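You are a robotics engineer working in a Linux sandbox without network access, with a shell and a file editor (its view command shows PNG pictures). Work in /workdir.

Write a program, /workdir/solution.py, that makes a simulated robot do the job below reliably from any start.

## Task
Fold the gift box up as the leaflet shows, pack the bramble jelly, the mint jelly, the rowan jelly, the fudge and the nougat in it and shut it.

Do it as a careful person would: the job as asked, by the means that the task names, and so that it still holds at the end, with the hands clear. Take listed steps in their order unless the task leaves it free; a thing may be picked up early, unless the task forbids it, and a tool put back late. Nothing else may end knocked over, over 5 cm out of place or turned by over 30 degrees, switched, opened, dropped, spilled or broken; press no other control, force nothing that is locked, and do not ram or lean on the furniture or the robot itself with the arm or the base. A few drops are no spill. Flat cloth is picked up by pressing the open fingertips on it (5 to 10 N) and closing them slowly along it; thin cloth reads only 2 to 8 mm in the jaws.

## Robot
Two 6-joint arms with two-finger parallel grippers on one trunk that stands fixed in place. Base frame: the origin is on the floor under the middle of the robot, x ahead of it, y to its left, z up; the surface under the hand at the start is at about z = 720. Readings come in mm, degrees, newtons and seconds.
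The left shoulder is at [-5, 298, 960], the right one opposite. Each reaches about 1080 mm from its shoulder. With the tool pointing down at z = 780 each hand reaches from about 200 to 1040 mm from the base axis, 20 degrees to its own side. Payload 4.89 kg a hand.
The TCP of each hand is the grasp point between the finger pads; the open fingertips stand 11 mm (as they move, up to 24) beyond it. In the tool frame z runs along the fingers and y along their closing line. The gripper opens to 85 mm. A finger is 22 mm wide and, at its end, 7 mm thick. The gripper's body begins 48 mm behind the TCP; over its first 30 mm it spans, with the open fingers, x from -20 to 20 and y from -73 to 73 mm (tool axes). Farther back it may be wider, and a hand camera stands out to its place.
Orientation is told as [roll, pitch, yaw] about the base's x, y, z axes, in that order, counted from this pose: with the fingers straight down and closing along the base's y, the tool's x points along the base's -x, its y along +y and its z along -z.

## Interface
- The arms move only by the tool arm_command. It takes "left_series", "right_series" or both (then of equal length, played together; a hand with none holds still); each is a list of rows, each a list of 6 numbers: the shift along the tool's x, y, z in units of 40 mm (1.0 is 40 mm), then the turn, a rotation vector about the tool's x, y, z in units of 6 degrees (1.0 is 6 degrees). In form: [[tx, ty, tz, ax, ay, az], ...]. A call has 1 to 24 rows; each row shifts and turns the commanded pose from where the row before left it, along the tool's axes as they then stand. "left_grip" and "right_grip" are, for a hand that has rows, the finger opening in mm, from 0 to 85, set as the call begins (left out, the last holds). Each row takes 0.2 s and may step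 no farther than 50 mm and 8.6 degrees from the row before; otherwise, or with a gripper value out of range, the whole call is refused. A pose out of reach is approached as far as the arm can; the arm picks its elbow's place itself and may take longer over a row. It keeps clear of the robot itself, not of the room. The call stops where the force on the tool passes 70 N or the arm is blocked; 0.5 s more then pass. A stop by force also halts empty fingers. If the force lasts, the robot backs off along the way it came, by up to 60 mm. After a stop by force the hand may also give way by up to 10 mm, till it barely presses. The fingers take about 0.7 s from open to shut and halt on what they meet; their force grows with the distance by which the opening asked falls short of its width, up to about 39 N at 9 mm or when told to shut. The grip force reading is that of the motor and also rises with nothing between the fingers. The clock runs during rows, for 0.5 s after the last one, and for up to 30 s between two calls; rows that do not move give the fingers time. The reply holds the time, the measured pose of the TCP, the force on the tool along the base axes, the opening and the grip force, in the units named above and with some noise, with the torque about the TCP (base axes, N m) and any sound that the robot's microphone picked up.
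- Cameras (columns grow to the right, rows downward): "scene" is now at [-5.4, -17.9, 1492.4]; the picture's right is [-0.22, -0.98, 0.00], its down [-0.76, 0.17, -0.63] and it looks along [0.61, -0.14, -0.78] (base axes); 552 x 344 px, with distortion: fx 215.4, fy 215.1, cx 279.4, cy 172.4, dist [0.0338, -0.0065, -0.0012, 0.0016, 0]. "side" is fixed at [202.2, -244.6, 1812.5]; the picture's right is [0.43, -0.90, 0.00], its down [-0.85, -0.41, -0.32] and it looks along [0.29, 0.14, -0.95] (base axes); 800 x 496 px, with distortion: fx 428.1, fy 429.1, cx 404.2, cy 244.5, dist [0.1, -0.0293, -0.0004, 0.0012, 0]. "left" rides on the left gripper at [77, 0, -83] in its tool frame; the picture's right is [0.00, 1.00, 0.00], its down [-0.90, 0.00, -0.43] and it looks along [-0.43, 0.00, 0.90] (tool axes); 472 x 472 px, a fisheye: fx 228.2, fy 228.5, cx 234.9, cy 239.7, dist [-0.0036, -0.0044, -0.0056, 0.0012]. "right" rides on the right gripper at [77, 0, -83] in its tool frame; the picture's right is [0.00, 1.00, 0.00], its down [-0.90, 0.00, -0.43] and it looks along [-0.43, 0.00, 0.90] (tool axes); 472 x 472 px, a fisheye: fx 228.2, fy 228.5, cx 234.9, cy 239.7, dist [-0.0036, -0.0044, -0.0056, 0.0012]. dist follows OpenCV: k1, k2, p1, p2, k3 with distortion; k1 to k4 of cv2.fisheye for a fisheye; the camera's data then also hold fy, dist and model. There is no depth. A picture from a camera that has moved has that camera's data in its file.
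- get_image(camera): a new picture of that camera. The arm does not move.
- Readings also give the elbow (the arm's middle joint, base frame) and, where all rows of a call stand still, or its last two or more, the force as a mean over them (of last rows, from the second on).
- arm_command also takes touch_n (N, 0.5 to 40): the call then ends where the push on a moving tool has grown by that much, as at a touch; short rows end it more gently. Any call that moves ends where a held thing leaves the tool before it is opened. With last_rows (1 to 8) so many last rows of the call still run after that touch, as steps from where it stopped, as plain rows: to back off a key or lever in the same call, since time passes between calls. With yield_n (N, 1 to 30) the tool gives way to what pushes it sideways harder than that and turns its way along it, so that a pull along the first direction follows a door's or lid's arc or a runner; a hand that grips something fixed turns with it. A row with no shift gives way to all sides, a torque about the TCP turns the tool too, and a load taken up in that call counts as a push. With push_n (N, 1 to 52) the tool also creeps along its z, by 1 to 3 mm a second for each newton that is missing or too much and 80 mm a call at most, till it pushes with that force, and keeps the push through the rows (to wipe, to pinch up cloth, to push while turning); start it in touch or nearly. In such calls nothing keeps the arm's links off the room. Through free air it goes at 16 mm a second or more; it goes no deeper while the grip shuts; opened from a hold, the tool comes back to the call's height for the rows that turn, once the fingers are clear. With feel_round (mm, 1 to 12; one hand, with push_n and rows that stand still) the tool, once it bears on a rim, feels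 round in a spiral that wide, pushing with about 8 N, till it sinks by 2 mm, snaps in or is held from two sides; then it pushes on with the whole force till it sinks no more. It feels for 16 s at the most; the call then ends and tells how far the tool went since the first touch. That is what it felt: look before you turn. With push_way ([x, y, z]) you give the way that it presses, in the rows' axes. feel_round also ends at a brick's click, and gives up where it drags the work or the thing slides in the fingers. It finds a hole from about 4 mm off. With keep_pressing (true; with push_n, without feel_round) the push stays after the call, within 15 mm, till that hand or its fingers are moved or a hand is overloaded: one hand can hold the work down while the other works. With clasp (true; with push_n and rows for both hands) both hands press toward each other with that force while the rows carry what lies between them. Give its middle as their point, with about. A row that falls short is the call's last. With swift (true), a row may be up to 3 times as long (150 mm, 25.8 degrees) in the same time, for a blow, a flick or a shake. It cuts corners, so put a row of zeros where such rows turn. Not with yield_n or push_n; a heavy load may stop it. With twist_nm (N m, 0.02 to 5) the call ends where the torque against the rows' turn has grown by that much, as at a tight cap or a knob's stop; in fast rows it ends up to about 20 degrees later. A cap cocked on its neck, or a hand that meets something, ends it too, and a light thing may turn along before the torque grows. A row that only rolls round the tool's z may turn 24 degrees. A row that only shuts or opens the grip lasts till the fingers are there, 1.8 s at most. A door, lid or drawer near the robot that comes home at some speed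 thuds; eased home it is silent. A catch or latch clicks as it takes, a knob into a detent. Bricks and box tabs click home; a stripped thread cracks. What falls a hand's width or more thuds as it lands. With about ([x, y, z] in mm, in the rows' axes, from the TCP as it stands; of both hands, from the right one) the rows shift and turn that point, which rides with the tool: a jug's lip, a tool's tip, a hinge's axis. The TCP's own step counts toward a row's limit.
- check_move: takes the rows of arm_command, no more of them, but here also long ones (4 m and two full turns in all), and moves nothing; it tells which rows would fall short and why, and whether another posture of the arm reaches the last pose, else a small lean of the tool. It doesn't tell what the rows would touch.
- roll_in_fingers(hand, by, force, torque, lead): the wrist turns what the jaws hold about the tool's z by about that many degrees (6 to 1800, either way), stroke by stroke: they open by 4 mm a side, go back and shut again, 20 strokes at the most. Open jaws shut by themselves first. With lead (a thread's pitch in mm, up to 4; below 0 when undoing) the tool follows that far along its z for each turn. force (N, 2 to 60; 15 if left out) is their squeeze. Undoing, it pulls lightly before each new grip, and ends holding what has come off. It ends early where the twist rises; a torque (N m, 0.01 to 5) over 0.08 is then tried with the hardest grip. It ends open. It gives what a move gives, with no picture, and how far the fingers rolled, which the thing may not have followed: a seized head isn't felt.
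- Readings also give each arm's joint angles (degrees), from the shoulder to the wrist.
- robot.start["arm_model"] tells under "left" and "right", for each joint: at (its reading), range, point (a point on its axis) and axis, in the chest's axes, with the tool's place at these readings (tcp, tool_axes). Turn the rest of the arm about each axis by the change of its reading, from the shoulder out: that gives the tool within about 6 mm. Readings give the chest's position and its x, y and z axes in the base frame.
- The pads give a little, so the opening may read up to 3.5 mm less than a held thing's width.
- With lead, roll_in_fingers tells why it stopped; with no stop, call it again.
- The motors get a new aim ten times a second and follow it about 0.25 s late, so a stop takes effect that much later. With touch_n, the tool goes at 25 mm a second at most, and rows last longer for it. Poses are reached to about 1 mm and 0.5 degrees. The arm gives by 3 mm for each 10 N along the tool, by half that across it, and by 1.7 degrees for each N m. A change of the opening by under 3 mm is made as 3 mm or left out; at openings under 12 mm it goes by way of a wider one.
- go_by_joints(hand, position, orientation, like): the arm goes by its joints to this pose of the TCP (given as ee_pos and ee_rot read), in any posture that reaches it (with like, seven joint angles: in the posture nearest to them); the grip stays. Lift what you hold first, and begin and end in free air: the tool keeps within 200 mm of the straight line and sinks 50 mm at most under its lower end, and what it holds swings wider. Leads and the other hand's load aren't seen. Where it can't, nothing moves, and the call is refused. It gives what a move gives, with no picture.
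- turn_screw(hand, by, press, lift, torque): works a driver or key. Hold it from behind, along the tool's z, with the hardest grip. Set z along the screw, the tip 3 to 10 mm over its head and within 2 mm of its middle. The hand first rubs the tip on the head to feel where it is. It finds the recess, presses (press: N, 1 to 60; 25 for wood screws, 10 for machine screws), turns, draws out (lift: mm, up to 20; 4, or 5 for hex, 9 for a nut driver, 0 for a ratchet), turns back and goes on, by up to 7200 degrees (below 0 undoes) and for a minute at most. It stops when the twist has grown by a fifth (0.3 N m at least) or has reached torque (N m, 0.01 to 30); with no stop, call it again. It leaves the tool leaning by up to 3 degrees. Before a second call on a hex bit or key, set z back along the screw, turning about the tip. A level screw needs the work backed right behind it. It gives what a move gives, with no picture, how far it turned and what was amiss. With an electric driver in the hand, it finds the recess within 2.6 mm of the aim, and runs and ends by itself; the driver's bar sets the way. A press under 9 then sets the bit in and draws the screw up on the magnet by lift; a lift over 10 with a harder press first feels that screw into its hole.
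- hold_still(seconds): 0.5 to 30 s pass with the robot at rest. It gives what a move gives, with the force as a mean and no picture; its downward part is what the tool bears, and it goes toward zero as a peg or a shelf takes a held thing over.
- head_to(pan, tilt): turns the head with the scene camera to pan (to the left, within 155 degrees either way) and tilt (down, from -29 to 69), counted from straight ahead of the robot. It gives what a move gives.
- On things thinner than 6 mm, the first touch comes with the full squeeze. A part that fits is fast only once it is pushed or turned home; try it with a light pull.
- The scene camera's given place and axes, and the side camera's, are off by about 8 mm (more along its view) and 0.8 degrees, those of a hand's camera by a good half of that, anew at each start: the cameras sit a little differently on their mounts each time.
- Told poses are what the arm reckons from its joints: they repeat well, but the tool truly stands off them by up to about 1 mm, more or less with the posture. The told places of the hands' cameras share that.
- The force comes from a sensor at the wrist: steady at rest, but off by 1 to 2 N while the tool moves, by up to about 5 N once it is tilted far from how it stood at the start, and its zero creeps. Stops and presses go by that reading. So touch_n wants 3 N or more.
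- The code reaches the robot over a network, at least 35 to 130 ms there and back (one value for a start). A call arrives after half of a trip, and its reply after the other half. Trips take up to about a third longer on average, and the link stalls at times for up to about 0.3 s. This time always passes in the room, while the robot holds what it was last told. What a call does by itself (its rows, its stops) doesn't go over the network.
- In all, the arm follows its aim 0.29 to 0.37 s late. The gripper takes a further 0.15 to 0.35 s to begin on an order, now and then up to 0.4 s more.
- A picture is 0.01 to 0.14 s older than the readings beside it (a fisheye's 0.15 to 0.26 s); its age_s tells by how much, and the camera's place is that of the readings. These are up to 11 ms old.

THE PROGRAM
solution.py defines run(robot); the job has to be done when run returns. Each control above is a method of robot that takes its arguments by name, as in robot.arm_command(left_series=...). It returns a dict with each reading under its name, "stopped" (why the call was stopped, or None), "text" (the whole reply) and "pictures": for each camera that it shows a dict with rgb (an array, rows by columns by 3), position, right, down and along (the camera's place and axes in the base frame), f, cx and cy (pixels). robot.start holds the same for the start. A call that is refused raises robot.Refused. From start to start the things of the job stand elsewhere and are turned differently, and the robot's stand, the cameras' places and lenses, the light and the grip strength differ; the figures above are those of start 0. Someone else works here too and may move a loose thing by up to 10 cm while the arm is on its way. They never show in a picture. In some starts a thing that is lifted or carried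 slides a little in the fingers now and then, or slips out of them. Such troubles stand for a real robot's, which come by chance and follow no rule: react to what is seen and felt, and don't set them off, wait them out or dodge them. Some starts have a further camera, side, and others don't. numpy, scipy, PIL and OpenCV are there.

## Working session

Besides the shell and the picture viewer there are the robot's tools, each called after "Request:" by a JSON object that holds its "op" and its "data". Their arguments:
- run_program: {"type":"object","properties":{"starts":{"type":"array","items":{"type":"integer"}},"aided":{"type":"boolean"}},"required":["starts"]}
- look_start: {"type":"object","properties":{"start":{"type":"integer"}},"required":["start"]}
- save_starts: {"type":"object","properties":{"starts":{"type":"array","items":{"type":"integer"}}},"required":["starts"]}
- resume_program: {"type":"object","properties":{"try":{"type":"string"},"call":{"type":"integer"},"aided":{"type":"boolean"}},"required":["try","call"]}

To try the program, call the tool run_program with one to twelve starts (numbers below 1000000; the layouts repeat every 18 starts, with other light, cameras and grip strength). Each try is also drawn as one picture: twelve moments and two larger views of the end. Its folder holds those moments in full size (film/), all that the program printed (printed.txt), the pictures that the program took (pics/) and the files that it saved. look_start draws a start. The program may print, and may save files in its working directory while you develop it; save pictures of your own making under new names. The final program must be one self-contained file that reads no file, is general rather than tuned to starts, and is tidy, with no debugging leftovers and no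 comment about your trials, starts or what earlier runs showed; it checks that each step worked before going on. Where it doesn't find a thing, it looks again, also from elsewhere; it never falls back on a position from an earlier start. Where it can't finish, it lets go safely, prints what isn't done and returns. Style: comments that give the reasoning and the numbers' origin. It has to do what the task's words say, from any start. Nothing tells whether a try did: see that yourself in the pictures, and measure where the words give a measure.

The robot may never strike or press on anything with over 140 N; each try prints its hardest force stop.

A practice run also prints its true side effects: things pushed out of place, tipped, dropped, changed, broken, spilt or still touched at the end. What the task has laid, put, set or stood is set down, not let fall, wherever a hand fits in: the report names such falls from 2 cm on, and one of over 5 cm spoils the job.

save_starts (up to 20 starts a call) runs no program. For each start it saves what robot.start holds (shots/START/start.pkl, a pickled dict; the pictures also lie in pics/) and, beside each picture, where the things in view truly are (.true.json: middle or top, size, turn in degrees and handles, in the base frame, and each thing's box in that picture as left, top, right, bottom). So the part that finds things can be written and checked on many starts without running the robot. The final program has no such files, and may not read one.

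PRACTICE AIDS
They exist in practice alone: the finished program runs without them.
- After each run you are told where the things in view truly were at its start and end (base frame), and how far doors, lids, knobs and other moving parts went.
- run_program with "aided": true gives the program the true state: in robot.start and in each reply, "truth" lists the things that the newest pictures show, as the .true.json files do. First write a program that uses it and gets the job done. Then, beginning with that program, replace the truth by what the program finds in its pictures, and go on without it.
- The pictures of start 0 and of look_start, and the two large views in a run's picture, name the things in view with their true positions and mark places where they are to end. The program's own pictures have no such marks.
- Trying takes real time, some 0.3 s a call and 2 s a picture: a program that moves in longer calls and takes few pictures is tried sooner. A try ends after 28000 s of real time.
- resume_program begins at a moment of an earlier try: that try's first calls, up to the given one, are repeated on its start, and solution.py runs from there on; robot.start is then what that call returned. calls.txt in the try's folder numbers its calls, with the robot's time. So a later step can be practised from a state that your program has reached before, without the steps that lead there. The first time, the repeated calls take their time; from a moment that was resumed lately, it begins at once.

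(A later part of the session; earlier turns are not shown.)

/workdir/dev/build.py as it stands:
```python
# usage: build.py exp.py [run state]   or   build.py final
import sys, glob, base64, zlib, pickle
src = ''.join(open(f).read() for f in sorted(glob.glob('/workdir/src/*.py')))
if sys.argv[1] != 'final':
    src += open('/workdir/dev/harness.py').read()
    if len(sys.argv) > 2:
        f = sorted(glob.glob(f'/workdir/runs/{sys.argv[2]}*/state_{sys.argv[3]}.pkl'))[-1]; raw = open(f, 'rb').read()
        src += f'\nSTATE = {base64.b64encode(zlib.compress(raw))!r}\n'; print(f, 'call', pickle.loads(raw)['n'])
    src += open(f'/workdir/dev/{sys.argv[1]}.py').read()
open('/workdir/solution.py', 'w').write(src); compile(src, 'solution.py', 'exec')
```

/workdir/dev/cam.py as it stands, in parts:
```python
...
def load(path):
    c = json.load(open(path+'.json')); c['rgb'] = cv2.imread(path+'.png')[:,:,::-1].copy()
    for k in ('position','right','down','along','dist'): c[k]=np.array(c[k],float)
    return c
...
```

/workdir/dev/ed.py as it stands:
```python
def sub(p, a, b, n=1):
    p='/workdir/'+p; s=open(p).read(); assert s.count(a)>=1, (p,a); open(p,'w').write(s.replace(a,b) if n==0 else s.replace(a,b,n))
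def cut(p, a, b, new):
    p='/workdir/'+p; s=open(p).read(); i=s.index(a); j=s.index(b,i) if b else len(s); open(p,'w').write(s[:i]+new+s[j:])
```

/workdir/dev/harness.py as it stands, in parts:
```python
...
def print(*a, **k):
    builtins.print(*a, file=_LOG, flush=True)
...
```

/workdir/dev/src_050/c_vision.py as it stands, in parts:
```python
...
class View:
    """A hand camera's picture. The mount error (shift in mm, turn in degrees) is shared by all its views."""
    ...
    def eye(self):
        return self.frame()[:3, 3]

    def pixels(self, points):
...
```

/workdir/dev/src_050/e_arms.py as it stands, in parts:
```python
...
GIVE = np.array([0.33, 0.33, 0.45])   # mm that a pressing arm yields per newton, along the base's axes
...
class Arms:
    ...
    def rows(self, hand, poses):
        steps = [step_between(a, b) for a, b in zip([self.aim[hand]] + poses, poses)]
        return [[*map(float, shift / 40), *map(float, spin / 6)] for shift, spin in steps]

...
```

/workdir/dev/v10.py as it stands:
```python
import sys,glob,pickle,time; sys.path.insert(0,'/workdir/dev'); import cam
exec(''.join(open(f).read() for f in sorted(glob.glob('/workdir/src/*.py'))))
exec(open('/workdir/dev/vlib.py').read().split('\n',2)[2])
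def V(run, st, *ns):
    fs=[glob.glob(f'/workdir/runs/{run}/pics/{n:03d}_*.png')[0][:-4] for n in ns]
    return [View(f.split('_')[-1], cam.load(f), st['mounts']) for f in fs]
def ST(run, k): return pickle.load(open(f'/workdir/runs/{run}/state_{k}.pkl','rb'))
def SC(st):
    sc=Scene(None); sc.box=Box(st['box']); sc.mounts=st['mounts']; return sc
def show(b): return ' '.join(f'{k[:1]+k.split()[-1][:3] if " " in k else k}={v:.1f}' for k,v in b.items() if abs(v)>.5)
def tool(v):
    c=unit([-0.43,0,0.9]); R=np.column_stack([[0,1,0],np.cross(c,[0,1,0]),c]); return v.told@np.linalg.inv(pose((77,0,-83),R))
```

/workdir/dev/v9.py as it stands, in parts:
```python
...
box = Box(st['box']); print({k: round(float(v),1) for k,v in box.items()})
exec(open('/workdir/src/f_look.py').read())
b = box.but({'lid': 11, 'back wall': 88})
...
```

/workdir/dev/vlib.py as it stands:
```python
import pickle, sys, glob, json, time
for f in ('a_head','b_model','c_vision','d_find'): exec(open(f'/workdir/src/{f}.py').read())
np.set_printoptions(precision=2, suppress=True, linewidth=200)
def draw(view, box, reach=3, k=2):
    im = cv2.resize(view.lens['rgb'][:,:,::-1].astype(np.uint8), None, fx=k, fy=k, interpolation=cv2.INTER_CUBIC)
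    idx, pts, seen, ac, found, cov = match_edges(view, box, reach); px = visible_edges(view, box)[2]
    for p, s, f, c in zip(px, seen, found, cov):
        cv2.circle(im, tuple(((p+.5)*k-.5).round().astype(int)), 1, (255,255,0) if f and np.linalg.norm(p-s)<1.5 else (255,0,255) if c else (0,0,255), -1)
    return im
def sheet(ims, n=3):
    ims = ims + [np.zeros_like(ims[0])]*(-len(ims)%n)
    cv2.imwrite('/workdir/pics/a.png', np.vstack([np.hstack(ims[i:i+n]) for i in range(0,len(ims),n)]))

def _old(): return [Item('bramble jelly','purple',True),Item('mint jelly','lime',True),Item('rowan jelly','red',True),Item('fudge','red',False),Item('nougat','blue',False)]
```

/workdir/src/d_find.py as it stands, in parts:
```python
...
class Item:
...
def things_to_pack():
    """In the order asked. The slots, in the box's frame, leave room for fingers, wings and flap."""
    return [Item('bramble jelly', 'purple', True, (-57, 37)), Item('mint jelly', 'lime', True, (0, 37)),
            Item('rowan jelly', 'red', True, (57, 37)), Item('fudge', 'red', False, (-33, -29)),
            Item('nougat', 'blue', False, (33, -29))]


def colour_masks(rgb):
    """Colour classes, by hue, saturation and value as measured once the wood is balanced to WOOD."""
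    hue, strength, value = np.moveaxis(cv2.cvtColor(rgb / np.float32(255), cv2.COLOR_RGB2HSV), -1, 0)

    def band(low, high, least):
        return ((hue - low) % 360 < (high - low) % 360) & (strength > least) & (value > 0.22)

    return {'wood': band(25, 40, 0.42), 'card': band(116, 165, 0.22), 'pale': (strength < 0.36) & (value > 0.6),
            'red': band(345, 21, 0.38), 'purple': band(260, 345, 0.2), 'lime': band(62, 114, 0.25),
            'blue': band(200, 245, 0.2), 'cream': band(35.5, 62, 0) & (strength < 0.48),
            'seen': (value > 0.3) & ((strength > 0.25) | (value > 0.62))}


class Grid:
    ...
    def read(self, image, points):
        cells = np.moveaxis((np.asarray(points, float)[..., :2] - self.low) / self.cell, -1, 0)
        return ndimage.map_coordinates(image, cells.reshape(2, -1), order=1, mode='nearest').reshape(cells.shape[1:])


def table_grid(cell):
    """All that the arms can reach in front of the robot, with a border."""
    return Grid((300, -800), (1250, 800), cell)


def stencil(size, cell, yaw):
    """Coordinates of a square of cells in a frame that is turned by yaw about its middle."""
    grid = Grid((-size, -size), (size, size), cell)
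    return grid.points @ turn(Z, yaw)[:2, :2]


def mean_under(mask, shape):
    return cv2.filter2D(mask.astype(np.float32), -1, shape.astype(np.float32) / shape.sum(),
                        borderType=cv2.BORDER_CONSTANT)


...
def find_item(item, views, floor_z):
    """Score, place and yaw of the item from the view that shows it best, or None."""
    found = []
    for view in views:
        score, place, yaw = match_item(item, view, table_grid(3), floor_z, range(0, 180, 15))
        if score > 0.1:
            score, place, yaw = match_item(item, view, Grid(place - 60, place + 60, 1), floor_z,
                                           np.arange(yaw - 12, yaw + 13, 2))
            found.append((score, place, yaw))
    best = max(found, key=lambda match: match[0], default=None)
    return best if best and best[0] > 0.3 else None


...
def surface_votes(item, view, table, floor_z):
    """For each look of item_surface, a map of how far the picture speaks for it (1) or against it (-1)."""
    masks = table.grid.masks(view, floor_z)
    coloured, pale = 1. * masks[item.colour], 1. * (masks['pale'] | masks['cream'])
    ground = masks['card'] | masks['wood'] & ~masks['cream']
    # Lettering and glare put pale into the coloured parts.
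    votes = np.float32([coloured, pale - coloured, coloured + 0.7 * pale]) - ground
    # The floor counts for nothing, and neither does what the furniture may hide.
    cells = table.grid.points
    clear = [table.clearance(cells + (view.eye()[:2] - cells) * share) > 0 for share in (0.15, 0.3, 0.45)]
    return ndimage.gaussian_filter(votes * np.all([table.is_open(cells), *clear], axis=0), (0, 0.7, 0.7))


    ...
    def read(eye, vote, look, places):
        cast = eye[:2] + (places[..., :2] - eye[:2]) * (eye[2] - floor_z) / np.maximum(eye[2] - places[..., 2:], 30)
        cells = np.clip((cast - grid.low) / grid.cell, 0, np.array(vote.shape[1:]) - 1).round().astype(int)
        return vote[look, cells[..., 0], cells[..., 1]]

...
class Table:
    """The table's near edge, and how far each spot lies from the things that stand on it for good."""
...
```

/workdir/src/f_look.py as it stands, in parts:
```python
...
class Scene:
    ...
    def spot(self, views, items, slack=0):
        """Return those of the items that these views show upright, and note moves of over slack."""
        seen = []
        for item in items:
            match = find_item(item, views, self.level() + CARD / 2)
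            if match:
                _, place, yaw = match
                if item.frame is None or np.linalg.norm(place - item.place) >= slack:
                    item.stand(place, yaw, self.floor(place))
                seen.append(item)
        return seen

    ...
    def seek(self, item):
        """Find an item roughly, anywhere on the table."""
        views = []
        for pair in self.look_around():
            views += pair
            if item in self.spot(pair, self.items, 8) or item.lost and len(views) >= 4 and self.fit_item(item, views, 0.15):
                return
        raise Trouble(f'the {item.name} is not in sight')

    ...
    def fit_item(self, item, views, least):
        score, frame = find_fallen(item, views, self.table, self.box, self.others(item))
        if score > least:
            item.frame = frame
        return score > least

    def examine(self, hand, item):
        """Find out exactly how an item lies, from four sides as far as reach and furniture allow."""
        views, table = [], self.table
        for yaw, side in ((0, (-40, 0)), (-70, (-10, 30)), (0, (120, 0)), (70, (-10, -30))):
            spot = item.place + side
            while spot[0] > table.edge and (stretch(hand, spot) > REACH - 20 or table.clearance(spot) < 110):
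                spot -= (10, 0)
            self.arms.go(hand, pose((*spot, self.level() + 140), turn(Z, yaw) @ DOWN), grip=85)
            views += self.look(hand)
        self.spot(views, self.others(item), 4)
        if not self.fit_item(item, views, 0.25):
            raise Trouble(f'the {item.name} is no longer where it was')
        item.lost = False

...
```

```bash
cd /workdir && cut -c1-200 runs/052_start6/log.txt | grep -v "TT\[" | head -60
```

```text
== 8 pack the bramble jelly: call 376 t=0
   spot[381] bra at [ 645. -431.] err [-4.  1.] z741.0
   hold[386] bra a1 y0 l0>0 t0 w=41.6 g=30.3 z=757.7 F[ 1.1 -0.1  0.3]
   hold[387] bra a1 y0 l0>0 t0 w=41.6 g=30.4 z=837.4 F[ 1.2  0.1 -1.3]
   hold[388] bra a1 y0 l0>0 t0 w=41.6 g=30.6 z=837.5 F[ 1.6 -0.2 -0.7]
   DROP bramble jelly (10, -72)
   hold[391] bra a1 y0 l0>0 t0 w=85.2 g=0.2 z=837.3 F[ 1.1  0.1 -0.2] STOPPED
TROUBLE pack the bramble jelly : the bramble jelly is not in the fingers ['pack:1277', '_bring:1905', '_ch:1827', 'check_hold:1192']
   fallen[405] >fit_item:916>find_fallen:1844 bra q=0.30 at [ 751.5 -153.9  745.3] top [-0.1  1.  -0. ] x [-0. -0. -1.] | truth [751.0, -152.0, 745.0] 90
   spot[418] fud at [424. -11.] err [-351. -414.] -20 z732.0
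   fallen[418] >fit_item:916>find_fallen:1844 bra q=0.33 at [ 751.  -152.6  741.5] top [0. 1. 0.] x [ 0.  0. -1.] | truth [751.0, -152.0, 745.0] 90
   hold[426] bra a1 y88 l0>0 t90 w=41.6 g=30.9 z=751.7 F[ 1.1  0.3 -0.2]
   hold[427] bra a1 y88 l0>0 t90 w=41.6 g=30.6 z=831.6 F[ 1.6  0.3 -1.4]
   hold[428] bra a1 y88 l0>0 t90 w=41.6 g=30.9 z=831.8 F[ 1.   0.3 -1.4]
   hold[430] bra a1 y88 l0>0 t90 w=41.6 g=30.8 z=749.1 F[ 1.   0.3 -0.5]
   fallen[447] >fit_item:916>find_fallen:1844 bra q=0.22 at [ 699.7 -535.9  739.2] top [ 1. -0.  0.] x [ 0.  0. -1.] | truth [701.0, -534.0, 742.0] 90
TROUBLE pack the bramble jelly : the bramble jelly is no longer where it was ['pack:1272', 'take:1246', 'park:1238', 'set_down:1215', 'examine:932']
   fallen[461] >fit_item:916>find_fallen:1844 bra q=0.10 at [ 704.6 -537.6  741.7] top [0.9 0.2 0.3] x [ 0.3  0.1 -0.9] | truth [701.0, -534.0, 742.0] 90
   fallen[465] >fit_item:916>find_fallen:1844 bra q=0.12 at [ 701.1 -536.9  741.7] top [ 1.   0.2 -0. ] x [ 0. -0. -1.] | truth [701.0, -534.0, 742.0] 90
   fallen[469] >fit_item:916>find_fallen:1844 bra q=0.11 at [ 701.9 -536.5  742.7] top [1.  0.2 0. ] x [ 0.  0. -1.] | truth [701.0, -534.0, 742.0] 90
TROUBLE pack the bramble jelly : the bramble jelly is not in sight ['pack:1267', 'locate:1156', 'seek:910']
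   fallen[483] >fit_item:916>find_fallen:1844 bra q=0.10 at [ 703.4 -537.2  740.8] top [1.  0.2 0. ] x [ 0.  0. -1.] | truth [701.0, -534.0, 742.0] 90
   fallen[487] >fit_item:916>find_fallen:1844 bra q=0.13 at [ 702.3 -538.   739.8] top [ 1.   0.2 -0. ] x [-0. -0. -1.] | truth [701.0, -534.0, 742.0] 90
   fallen[491] >fit_item:916>find_fallen:1844 bra q=0.11 at [ 702.2 -537.8  740.9] top [1.  0.2 0. ] x [-0.  0. -1.] | truth [701.0, -534.0, 742.0] 90
TROUBLE pack the bramble jelly : the bramble jelly is not in sight ['pack:1267', 'locate:1156', 'seek:910']
   fallen[505] >fit_item:916>find_fallen:1844 bra q=0.11 at [ 704.4 -537.7  741.6] top [0.9 0.2 0.3] x [ 0.3  0.1 -0.9] | truth [701.0, -534.0, 742.0] 90
   fallen[509] >fit_item:916>find_fallen:1844 bra q=0.12 at [ 702.3 -537.5  740.3] top [ 1.   0.2 -0. ] x [-0.  0. -1.] | truth [701.0, -534.0, 742.0] 90
   fallen[513] >fit_item:916>find_fallen:1844 bra q=0.11 at [ 702.  -537.   741.6] top [1.  0.2 0. ] x [ 0.  0. -1.] | truth [701.0, -534.0, 742.0] 90
TROUBLE pack the bramble jelly : the bramble jelly is not in sight ['pack:1267', 'locate:1156', 'seek:910']
   fallen[527] >fit_item:916>find_fallen:1844 bra q=0.11 at [ 704.8 -536.5  741.3] top [0.9 0.2 0.3] x [ 0.3  0.1 -0.9] | truth [701.0, -534.0, 742.0] 90
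   fallen[531] >fit_item:916>find_fallen:1844 bra q=0.13 at [ 701.3 -536.6  741. ] top [ 1.   0.2 -0. ] x [-0.  0. -1.] | truth [701.0, -534.0, 742.0] 90
   fallen[535] >fit_item:916>find_fallen:1844 bra q=0.11 at [ 701.8 -537.1  741.7] top [ 1.   0.2 -0. ] x [-0. -0. -1.] | truth [701.0, -534.0, 742.0] 90
TROUBLE pack the bramble jelly : the bramble jelly is not in sight ['pack:1267', 'locate:1156', 'seek:910']
GIVE UP
```

```bash
cd /workdir && cat >> dev/v10.py <<'E'
def PIC(run, st, *calls):
    """views by call number (as in the logs)"""
    import os
    got=[int(l.split()[0]) for l in open(f'/workdir/runs/{run}/calls.txt') if 'get_image' in l]
    fs=[f for f in sorted(glob.glob(f'/workdir/runs/{run}/pics/*.png'), key=lambda f:int(os.path.basename(f).split('_')[0])) if not os.path.basename(f).startswith('000')]
    got=got[-len(fs):]; fs=fs[-len(got):]
    return [View(f[:-4].split('_')[-1],cam.load(f[:-4]),st['mounts']) for c,f in zip(got,fs) if c in calls]
def FULL(st):
    sc=SC(st); sc.table=Table.__new__(Table); sc.table.grid=table_grid(2); sc.table.edge=st['edge']; sc.table.room=cv2.resize(st['room'].astype(float),sc.table.grid.points.shape[1::-1])
    for i,d in zip(sc.items,st['items']): i.frame=d['frame']
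    return sc
E
cat > /tmp/t.py <<'E'
exec(open('/workdir/dev/v10.py').read())
np.set_printoptions(precision=2,suppress=True)
st=ST('052_start6',8); rows=[]
for calls,p in ((range(408,419),(751,-152,745)),(range(436,448),(701,-534,742)),(range(453,462),(701,-534,742))):
    row=[]
    for v in PIC('052_start6',st,*calls)[-4:]:
        c=v.pixels(np.array(p,float)).astype(int).clip(0,471); m=colour_masks(v.balanced)
        hsv=cv2.cvtColor(v.balanced/np.float32(255),cv2.COLOR_RGB2HSV); print(hsv[c[1],c[0]], hsv[420,235], end=' | ')
        for im in (np.clip(v.balanced*1.3,0,255)[...,::-1], np.dstack([m['pale']|m['cream'],m['card'],m['purple']])*255):
            im=np.pad(im,((45,45),(45,45),(0,0)))[c[1]:c[1]+90,c[0]:c[0]+90]
            row.append(cv2.resize(im.astype(np.uint8),(180,180),interpolation=cv2.INTER_CUBIC))
    rows.append(np.hstack(row)); print()
sc=FULL(st); vs=PIC('052_start6',st,*range(408,419))[-4:]
for v in vs: print(find_item(sc.items[3],[v],721))
rows.append(np.hstack([cv2.resize(v.lens['rgb'][...,::-1],(360,360)) for v in vs]))
cv2.imwrite('/workdir/pics/a.png',np.vstack(rows))
E
python3 /tmp/t.py
```

```text
[23.38  0.12  0.71] [26.48  0.35  0.12] | [17.75  0.46  0.11] [40.49  0.23  0.16] | [355.95   0.34   0.3 ] [32.4   0.27  0.15] | [1.86 0.26 0.32] [32.21  0.44  0.16] | 
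[3.31 0.39 0.27] [27.85  0.43  0.11] | [357.02   0.24   0.36] [28.02  0.34  0.16] | [23.9   0.14  0.57] [23.76  0.36  0.14] | [54.56  0.08  0.95] [22.59  0.26  0.13] | 
[119.11   0.3    0.46] [25.14  0.5   0.11] | [356.14   0.3    0.34] [23.48  0.59  0.1 ] | [22.15  0.67  0.25] [16.51  0.37  0.11] | [7.87 0.24 0.34] [26.77  0.57  0.1 ] | 
(0.3449271321296692, array([ 735., -454.]), 117.0)
None
None
(0.4179637134075165, array([425., -12.]), 51.0)
```

View /workdir/pics/a.png

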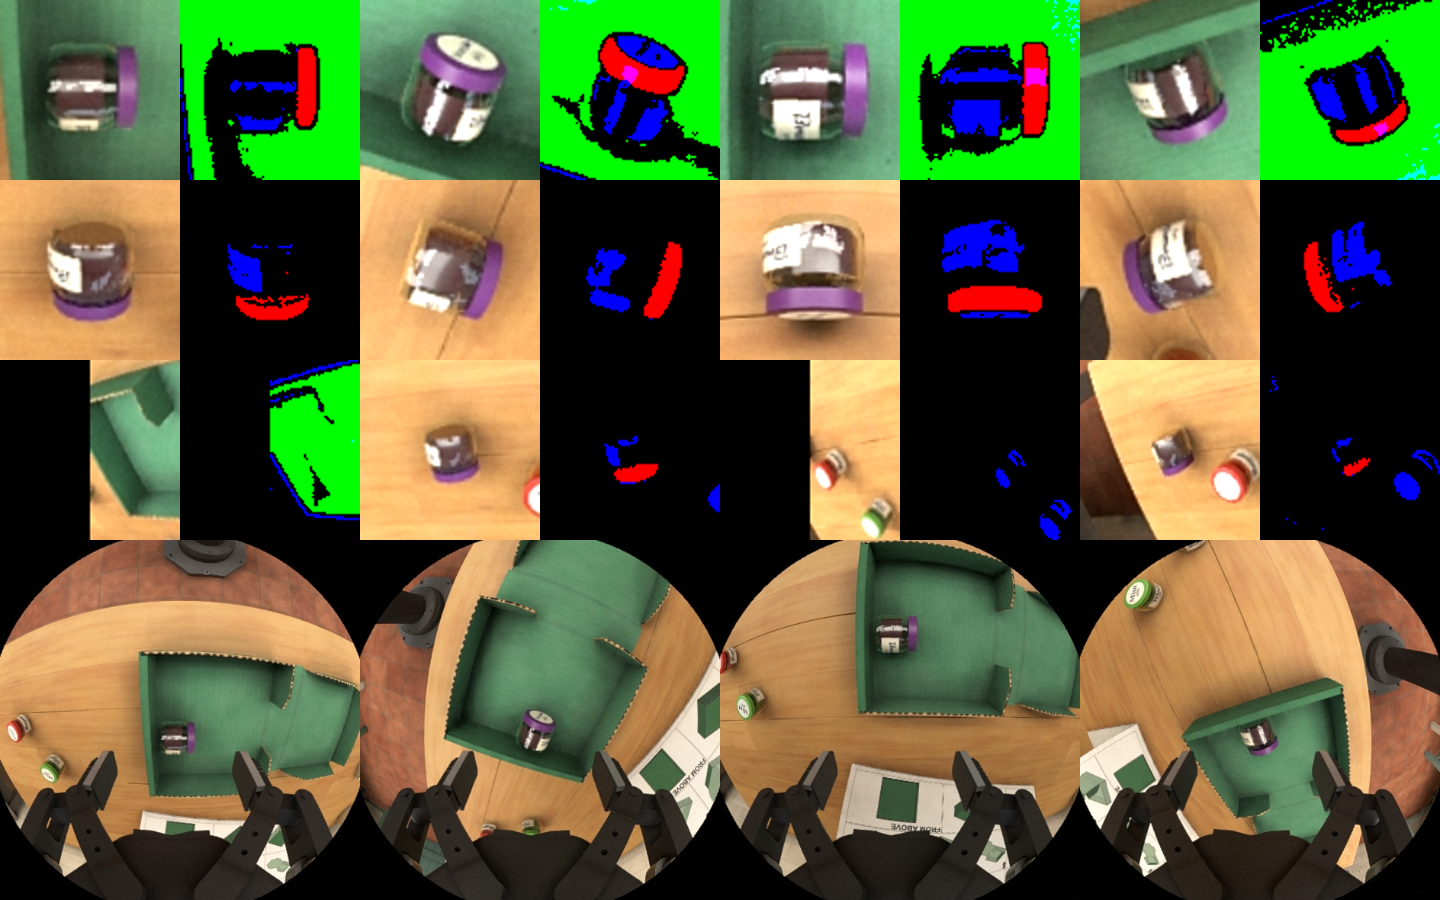

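```bash
cd /workdir && cat > /tmp/t.py <<'E'
exec(open('/workdir/dev/v10.py').read())
from multiprocessing import Pool
import os
def smap(item, view, grid):
    masks=grid.masks(view,721+item.size[2]); best=np.zeros(grid.points.shape[:2],np.float32)
    for yaw in [0] if item.is_jar else range(0,180,15):
        u, v = np.abs(np.moveaxis(stencil(48, grid.cell, yaw), -1, 0))
        if item.is_jar:
            reach = np.hypot(u, v)
            pale, coloured, around = reach < 16, (reach > 17) & (reach < 21.5), (reach > 17) & (reach < 27)
        else:
            pale, coloured = (u > 21) & (u < 35) & (v < 21), (u < 20) & (v < 21)
            around = (u < 41) & (v < 27) & ((u > 36) | (v > 22))
        best=np.maximum(best,mean_under(masks[item.colour], coloured) * mean_under(masks['pale'], pale) * (1 - mean_under(masks['pale'], around)))
    return best
def one(run):
    st=ST(run,2); s8=ST(run,7); out=[]; grid=table_grid(3)
    for v in PIC(run,st,*range(st['n'],s8['n']))[::3]+PIC(run,st,*range(0,12)):
        for k,(it,d) in enumerate(zip(things_to_pack(),st['items'])):
            m=smap(it,v,grid); dist=np.linalg.norm(grid.points-d['place'],axis=-1)
            on=grid.points[...,0]>st['edge']; near=np.min([np.linalg.norm(grid.points-e['place'],axis=-1) for e in st['items'] if e is not d],axis=0)<35
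            out.append((k,v.eye()[2]>1040 and np.linalg.norm(v.eye()[:2]-(600,0))>0, m[dist<12].max(), m[(dist>40)&~on].max(), m[(dist>40)&on&near].max(), m[(dist>40)&on&~near].max()))
    return np.array(out)
np.set_printoptions(precision=2,suppress=True,linewidth=200)
with Pool(2) as P: o=np.vstack(P.map(one,[os.path.basename(d) for d in sorted(glob.glob('/workdir/runs/050_*'))]))
for k in range(5):
    a=o[o[:,0]==k]; t=a[a[:,2]>0.1,2]; b=a[a[:,1]==0]
    print(k,len(a),'true',np.percentile(t,[10,25,50,75,95]),'false off',np.sort(b[:,3])[-3:],'near others',np.sort(b[:,4])[-3:],'else',np.sort(b[:,5])[-4:])
E
OMP_NUM_THREADS=1 python3 /tmp/t.py
```

```text
0 154 true [0.16 0.3  0.41 0.49 0.58] false off [0. 0. 0.] near others [0.01 0.03 0.04] else [0.14 0.14 0.17 0.18]
1 154 true [0.27 0.43 0.55 0.73 0.79] false off [0.01 0.01 0.09] near others [0.02 0.04 0.19] else [0.78 0.79 0.8  0.83]
2 154 true [0.21 0.44 0.59 0.78 0.83] false off [0.33 0.34 0.36] near others [0.17 0.17 0.18] else [0.21 0.21 0.21 0.22]
3 154 true [0.52 0.6  0.71 0.77 0.86] false off [0.4  0.41 0.42] near others [0.34 0.35 0.39] else [0.33 0.34 0.35 0.35]
4 154 true [0.26 0.41 0.56 0.67 0.87] false off [0. 0. 0.] near others [0. 0. 0.] else [0.03 0.03 0.03 0.04]
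```

```bash
cd /workdir && cat > /tmp/e.py <<'E'
exec(open('/workdir/dev/ed.py').read())
sub('src/d_find.py',"    return best if best and best[0] > 0.3 else None\n","""    # Red beside pale is common: floor tiles and the other red item score up to 0.42, a true match over 0.55.
    return best if best and best[0] > (0.47 if item.colour == 'red' else 0.28) else None
""")
sub('src/f_look.py',"            if match:\n","            if match and (not self.table or match[1][0] > self.table.edge):\n")
sub('src/d_find.py',"    coloured, pale = 1. * masks[item.colour], 1. * (masks['pale'] | masks['cream'])\n","""    coloured = 1. * (masks[item.colour] | masks['maroon'] & (item.colour == 'purple'))   # bramble jelly is maroon
    pale = 1. * (masks['pale'] | masks['cream'])
""")
sub('src/d_find.py',"'cream': band(35.5, 62, 0) & (strength < 0.48),","'maroon': band(300, 22, 0.15) & (value < 0.45),\n            'cream': band(35.5, 62, 0) & (strength < 0.48),")
sub('src/f_look.py',"self.fit_item(item, views, 0.15)","self.fit_item(item, views, 0.1)")
sub('src/f_look.py',"self.fit_item(item, views, 0.25)","self.fit_item(item, views, 0.2)")
E
python3 /tmp/e.py; python3 dev/build.py x5 050_start6 8
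```

```text
/workdir/runs/050_start6/state_8.pkl call 376
```

Request:
{"op": "resume_program", "data": {"try": "050_start6", "call": 376, "aided": true}}

```text
start 6: the program ran to its end; ended at 1286 s after 376 calls; force stops 0; side effects: none; picture: runs/053_start6/film.png
truly, at the start (base frame, mm): gift box middle [799.0, -60.0, 721.0], turned -8.0 degrees; bramble jelly middle [639.0, -256.0, 741.0], turned 76.0 degrees; gift box inside top [800.0, -58.0, 723.0], turned -8.0 degrees; mint jelly middle [701.0, -352.0, 741.0], turned -115.0 degrees; rowan jelly middle [740.0, -453.0, 741.0], turned -149.0 degrees; fudge middle [775.0, 403.0, 732.0], turned -109.0 degrees; nougat middle [899.0, 429.0, 732.0], turned 29.0 degrees; gift box inner wall middle [774.0, -228.0, 721.0], turned to -0.0 degrees (shut 90.0, open 0.0); gift box wall top middle [779.0, -200.0, 721.0], turned to -0.0 degrees (shut 90.0, open 0.0); gift box left front ear middle [662.0, -153.0, 721.0], turned to -0.0 degrees (shut 90.0, open 0.0); gift box left lid wing middle [721.0, 177.0, 721.0], turned to 0.0 degrees (shut 90.0, open 0.0); gift box front wall middle [783.0, -171.0, 721.0], turned to -0.0 degrees (shut 90.0, open 0.0); gift box lid flap middle [847.0, 258.0, 721.0], turned to 0.0 degrees (shut 90.0, open 0.0); gift box lid middle [832.0, 157.0, 721.0], turned to 0.0 degrees (shut 90.0, open 0.0); gift box left back ear middle [695.0, 68.0, 721.0], turned to 0.0 degrees (shut 90.0, open 0.0); gift box right front ear middle [903.0, -189.0, 721.0], turned to -0.0 degrees (shut 90.0, open 0.0)
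truly, at the end (base frame, mm): gift box middle [740.0, -103.0, 721.0], turned -1.0 degrees; bramble jelly middle [684.0, -64.0, 744.0], turned 14.0 degrees; gift box inside top [741.0, -102.0, 723.0], turned -1.0 degrees; mint jelly middle [687.0, -523.0, 742.0], turned -90.0 degrees; rowan jelly middle [740.0, -452.0, 741.0], turned -150.0 degrees; fudge middle [775.0, 403.0, 732.0], turned -109.0 degrees; nougat middle [899.0, 429.0, 732.0], turned 29.0 degrees; gift box lid flap middle [748.0, 201.0, 746.0], turned to 79.2 degrees (shut 90.0, open 0.0); gift box wall top middle [738.0, -187.0, 772.0], turned to 93.4 degrees (shut 90.0, open 0.0); gift box front wall middle [738.0, -190.0, 747.0], turned to 89.5 degrees (shut 90.0, open 0.0); gift box left front ear middle [671.0, -185.0, 747.0], turned to 89.6 degrees (shut 90.0, open 0.0); gift box inner wall middle [738.0, -183.0, 747.0], turned to 85.7 degrees (shut 90.0, open 0.0); gift box left lid wing middle [654.0, 121.0, 744.0], turned to 90.8 degrees (shut 90.0, open 0.0); gift box lid middle [746.0, 116.0, 724.0], turned to -1.0 degrees (shut 90.0, open 0.0); gift box right lid wing middle [838.0, 117.0, 744.0], turned to 90.9 degrees (shut 90.0, open 0.0); gift box left side middle [644.0, -101.0, 747.0], turned to 89.6 degrees (shut 90.0, open 0.0)
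truly, parts that move: gift box inner wall turns from 90 (shut) to 0 (open) degrees: -0 at the start, -0 to 85.7 on the way, 85.7 at the end; gift box wall top turns from 90 (shut) to 0 (open) degrees: -0 at the start, -0 to 93.5 on the way, 93.4 at the end; gift box left front ear turns from 90 (shut) to 0 (open) degrees: -0 at the start, -0 to 89.6 on the way, 89.6 at the end; gift box left lid wing turns from 90 (shut) to 0 (open) degrees: 0 at the start, 0 to 90.8 on the way, 90.8 at the end; gift box front wall turns from 90 (shut) to 0 (open) degrees: -0 at the start, -0 to 89.5 on the way, 89.5 at the end; gift box lid flap turns from 90 (shut) to 0 (open) degrees: 0 at the start, 0 to 79.2 on the way, 79.2 at the end; gift box lid turns from 90 (shut) to 0 (open) degrees: 0 at the start, -1 to 0 on the way, -1 at the end; gift box left back ear turns from 90 (shut) to 0 (open) degrees: 0 at the start, 0 to 88.8 on the way, 88.7 at the end
```

```bash
cd /workdir && cat > dev/pk.sh <<'E'
#!/bin/bash
# packing log, short
n=$(ls /workdir/runs | tail -1 | cut -c1-3); n=${1:-$n}
for d in /workdir/runs/${n}_${2:-*}; do echo "#### $(basename $d)"; awk '/hold\[/{k=$2 $3 $4 $5 $6; if(k==last && !/STOPPED/) next; last=k} {print}' $d/log.txt | grep -E "^==|hold|fallen|TROUBLE|DROP|GIVE|END|NOT SEEN|heard" | grep -v "== [1-7] " | sed 's/>fit_item:[0-9]*>find_fallen:[0-9]*//; s/ F\[.*\]//; s/  */ /g' | cut -c1-${W:-150}; done
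E
chmod +x dev/pk.sh; dev/pk.sh
```

```text
#### 053_start6
== 8 pack the bramble jelly: call 376 t=0
 hold[386] bra a1 y0 l0>0 t0 w=41.6 g=30.8 z=757.4
 DROP bramble jelly (10, -72)
 hold[391] bra a1 y0 l0>0 t0 w=85.2 g=0.0 z=837.3 STOPPED
TROUBLE pack the bramble jelly : the bramble jelly is not in the fingers ['pack:1280', '_bring:1908', '_ch:1830', 'check_hold:1195']
 fallen[405] bra q=0.39 at [ 750.1 -153.3 744.3] top [-0. 1. 0.] x [-0. 0. -1.] | truth [751.0, -152.0, 745.0] 90
 fallen[418] bra q=0.52 at [ 750.7 -152.7 741.9] top [0. 1. 0.] x [ 0. 0. -1.] | truth [751.0, -152.0, 745.0] 90
 hold[426] bra a1 y89 l0>0 t90 w=41.6 g=30.9 z=753.0
 fallen[447] bra q=0.39 at [ 700.9 -537.1 739.9] top [ 1. -0. 0.] x [ 0. -0. -1.] | truth [702.0, -537.0, 742.0] 90
TROUBLE pack the bramble jelly : the fingers met something beside the bramble jelly ['pack:1275', 'take:1246', 'pick:1184']
 fallen[466] bra q=0.23 at [ 706.4 -532.7 747.7] top [ 0.4 -0.5 -0.8] x [-0.4 0.6 -0.6] | truth [702.0, -537.0, 742.0] 90
 fallen[479] bra q=0.45 at [ 700.3 -537.4 739.3] top [1. 0. 0.] x [ 0. 0. -1.] | truth [702.0, -537.0, 742.0] 90
TROUBLE pack the bramble jelly : the fingers met something beside the bramble jelly ['pack:1275', 'take:1246', 'pick:1184']
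 fallen[498] bra q=0.22 at [ 705.9 -533.2 748. ] top [ 0.3 -0.5 -0.8] x [-0.4 0.7 -0.6] | truth [702.0, -537.0, 742.0] 90
 fallen[511] bra q=0.46 at [ 700.2 -538. 739.8] top [ 1. -0. 0.] x [-0. 0. -1.] | truth [702.0, -537.0, 742.0] 90
 hold[519] bra a1 y-0 l-55>35 t90 w=41.6 g=30.9 z=746.1
 fallen[540] bra q=0.56 at [ 698.5 -545.3 738.6] top [0. 0. 1.] x [-0. 1. 0.] | truth [700.0, -544.0, 741.0] 0
 hold[550] bra a1 y-30 l0>0 t0 w=41.6 g=31.4 z=758.1
== 9 pack the mint jelly: call 564 t=1000
 hold[574] min a1 y0 l0>0 t0 w=42.8 g=32.8 z=759.0
 DROP mint jelly (-35, 20)
 hold[579] min a1 y0 l0>0 t0 w=85.2 g=0.0 z=839.3 STOPPED
TROUBLE pack the mint jelly : the mint jelly is not in the fingers ['pack:1280', '_bring:1908', '_ch:1830', 'check_hold:1195']
 fallen[602] min q=0.60 at [ 713.2 -148. 744. ] top [ 0.5 -0.9 0. ] x [ 0. -0. -1.] | truth [716.0, -148.0, 745.0] 90
 hold[610] min a1 y-62 l0>0 t90 w=42.4 g=32.5 z=755.8
 fallen[631] min q=0.53 at [ 686. -523.3 739.9] top [ 1. -0. -0.] x [-0. -0. -1.] | truth [687.0, -523.0, 742.0] 90
TROUBLE pack the mint jelly : the fingers met something beside the mint jelly ['pack:1275', 'take:1246', 'pick:1184']
 fallen[659] min q=0.51 at [ 686.1 -523.2 739.5] top [ 1. 0. -0.] x [-0. 0. -1.] | truth [687.0, -523.0, 742.0] 90
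TROUBLE pack the mint jelly : the fingers met something beside the mint jelly ['pack:1275', 'take:1246', 'pick:1184']
 fallen[687] min q=0.51 at [ 685.5 -522.5 739.8] top [ 1. 0. -0.] x [-0. -0. -1.] | truth [687.0, -523.0, 742.0] 90
TROUBLE pack the mint jelly : the fingers met something beside the mint jelly ['pack:1275', 'take:1246', 'pick:1184']
 fallen[715] min q=0.52 at [ 686.4 -522.7 739.2] top [ 1. 0. -0.] x [-0. -0. -1.] | truth [687.0, -523.0, 742.0] 90
TROUBLE pack the mint jelly : the fingers met something beside the mint jelly ['pack:1275', 'take:1246', 'pick:1184']
 fallen[743] min q=0.50 at [ 685.5 -523.6 740.7] top [ 1. 0. -0.] x [-0. -0. -1.] | truth [687.0, -523.0, 742.0] 90
TROUBLE pack the mint jelly : the fingers met something beside the mint jelly ['pack:1275', 'take:1246', 'pick:1184']
GIVE UP
```

```bash
cd /workdir && ls && wc -l src/*.py && cat dev/build.py && ls runs | tail -20
```

```text
dev
pics
runs
shots
solution.py
src
start0
   70 src/a_head.py
  132 src/b_model.py
  157 src/c_vision.py
  304 src/d_find.py
  144 src/e_arms.py
  161 src/f_look.py
  328 src/g_move.py
  442 src/h_fold.py
   37 src/i_run.py
 1775 total
# usage: build.py exp.py [run state]   or   build.py final
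import sys, glob, base64, zlib, pickle
src = ''.join(open(f).read() for f in sorted(glob.glob('/workdir/src/*.py')))
if sys.argv[1] != 'final':
    src += open('/workdir/dev/harness.py').read()
    if len(sys.argv) > 2:
        f = sorted(glob.glob(f'/workdir/runs/{sys.argv[2]}*/state_{sys.argv[3]}.pkl'))[-1]; raw = open(f, 'rb').read()
        src += f'\nSTATE = {base64.b64encode(zlib.compress(raw))!r}\n'; print(f, 'call', pickle.loads(raw)['n'])
    src += open(f'/workdir/dev/{sys.argv[1]}.py').read()
open('/workdir/solution.py', 'w').write(src); compile(src, 'solution.py', 'exec')
044_start13
045_start13
046_start13
047_start0
047_start1
047_start11
047_start13
048_start13
049_start13
050_start1
050_start14
050_start15
050_start16
050_start2
050_start4
050_start6
050_start9
051_start6
052_start6
053_start6
```

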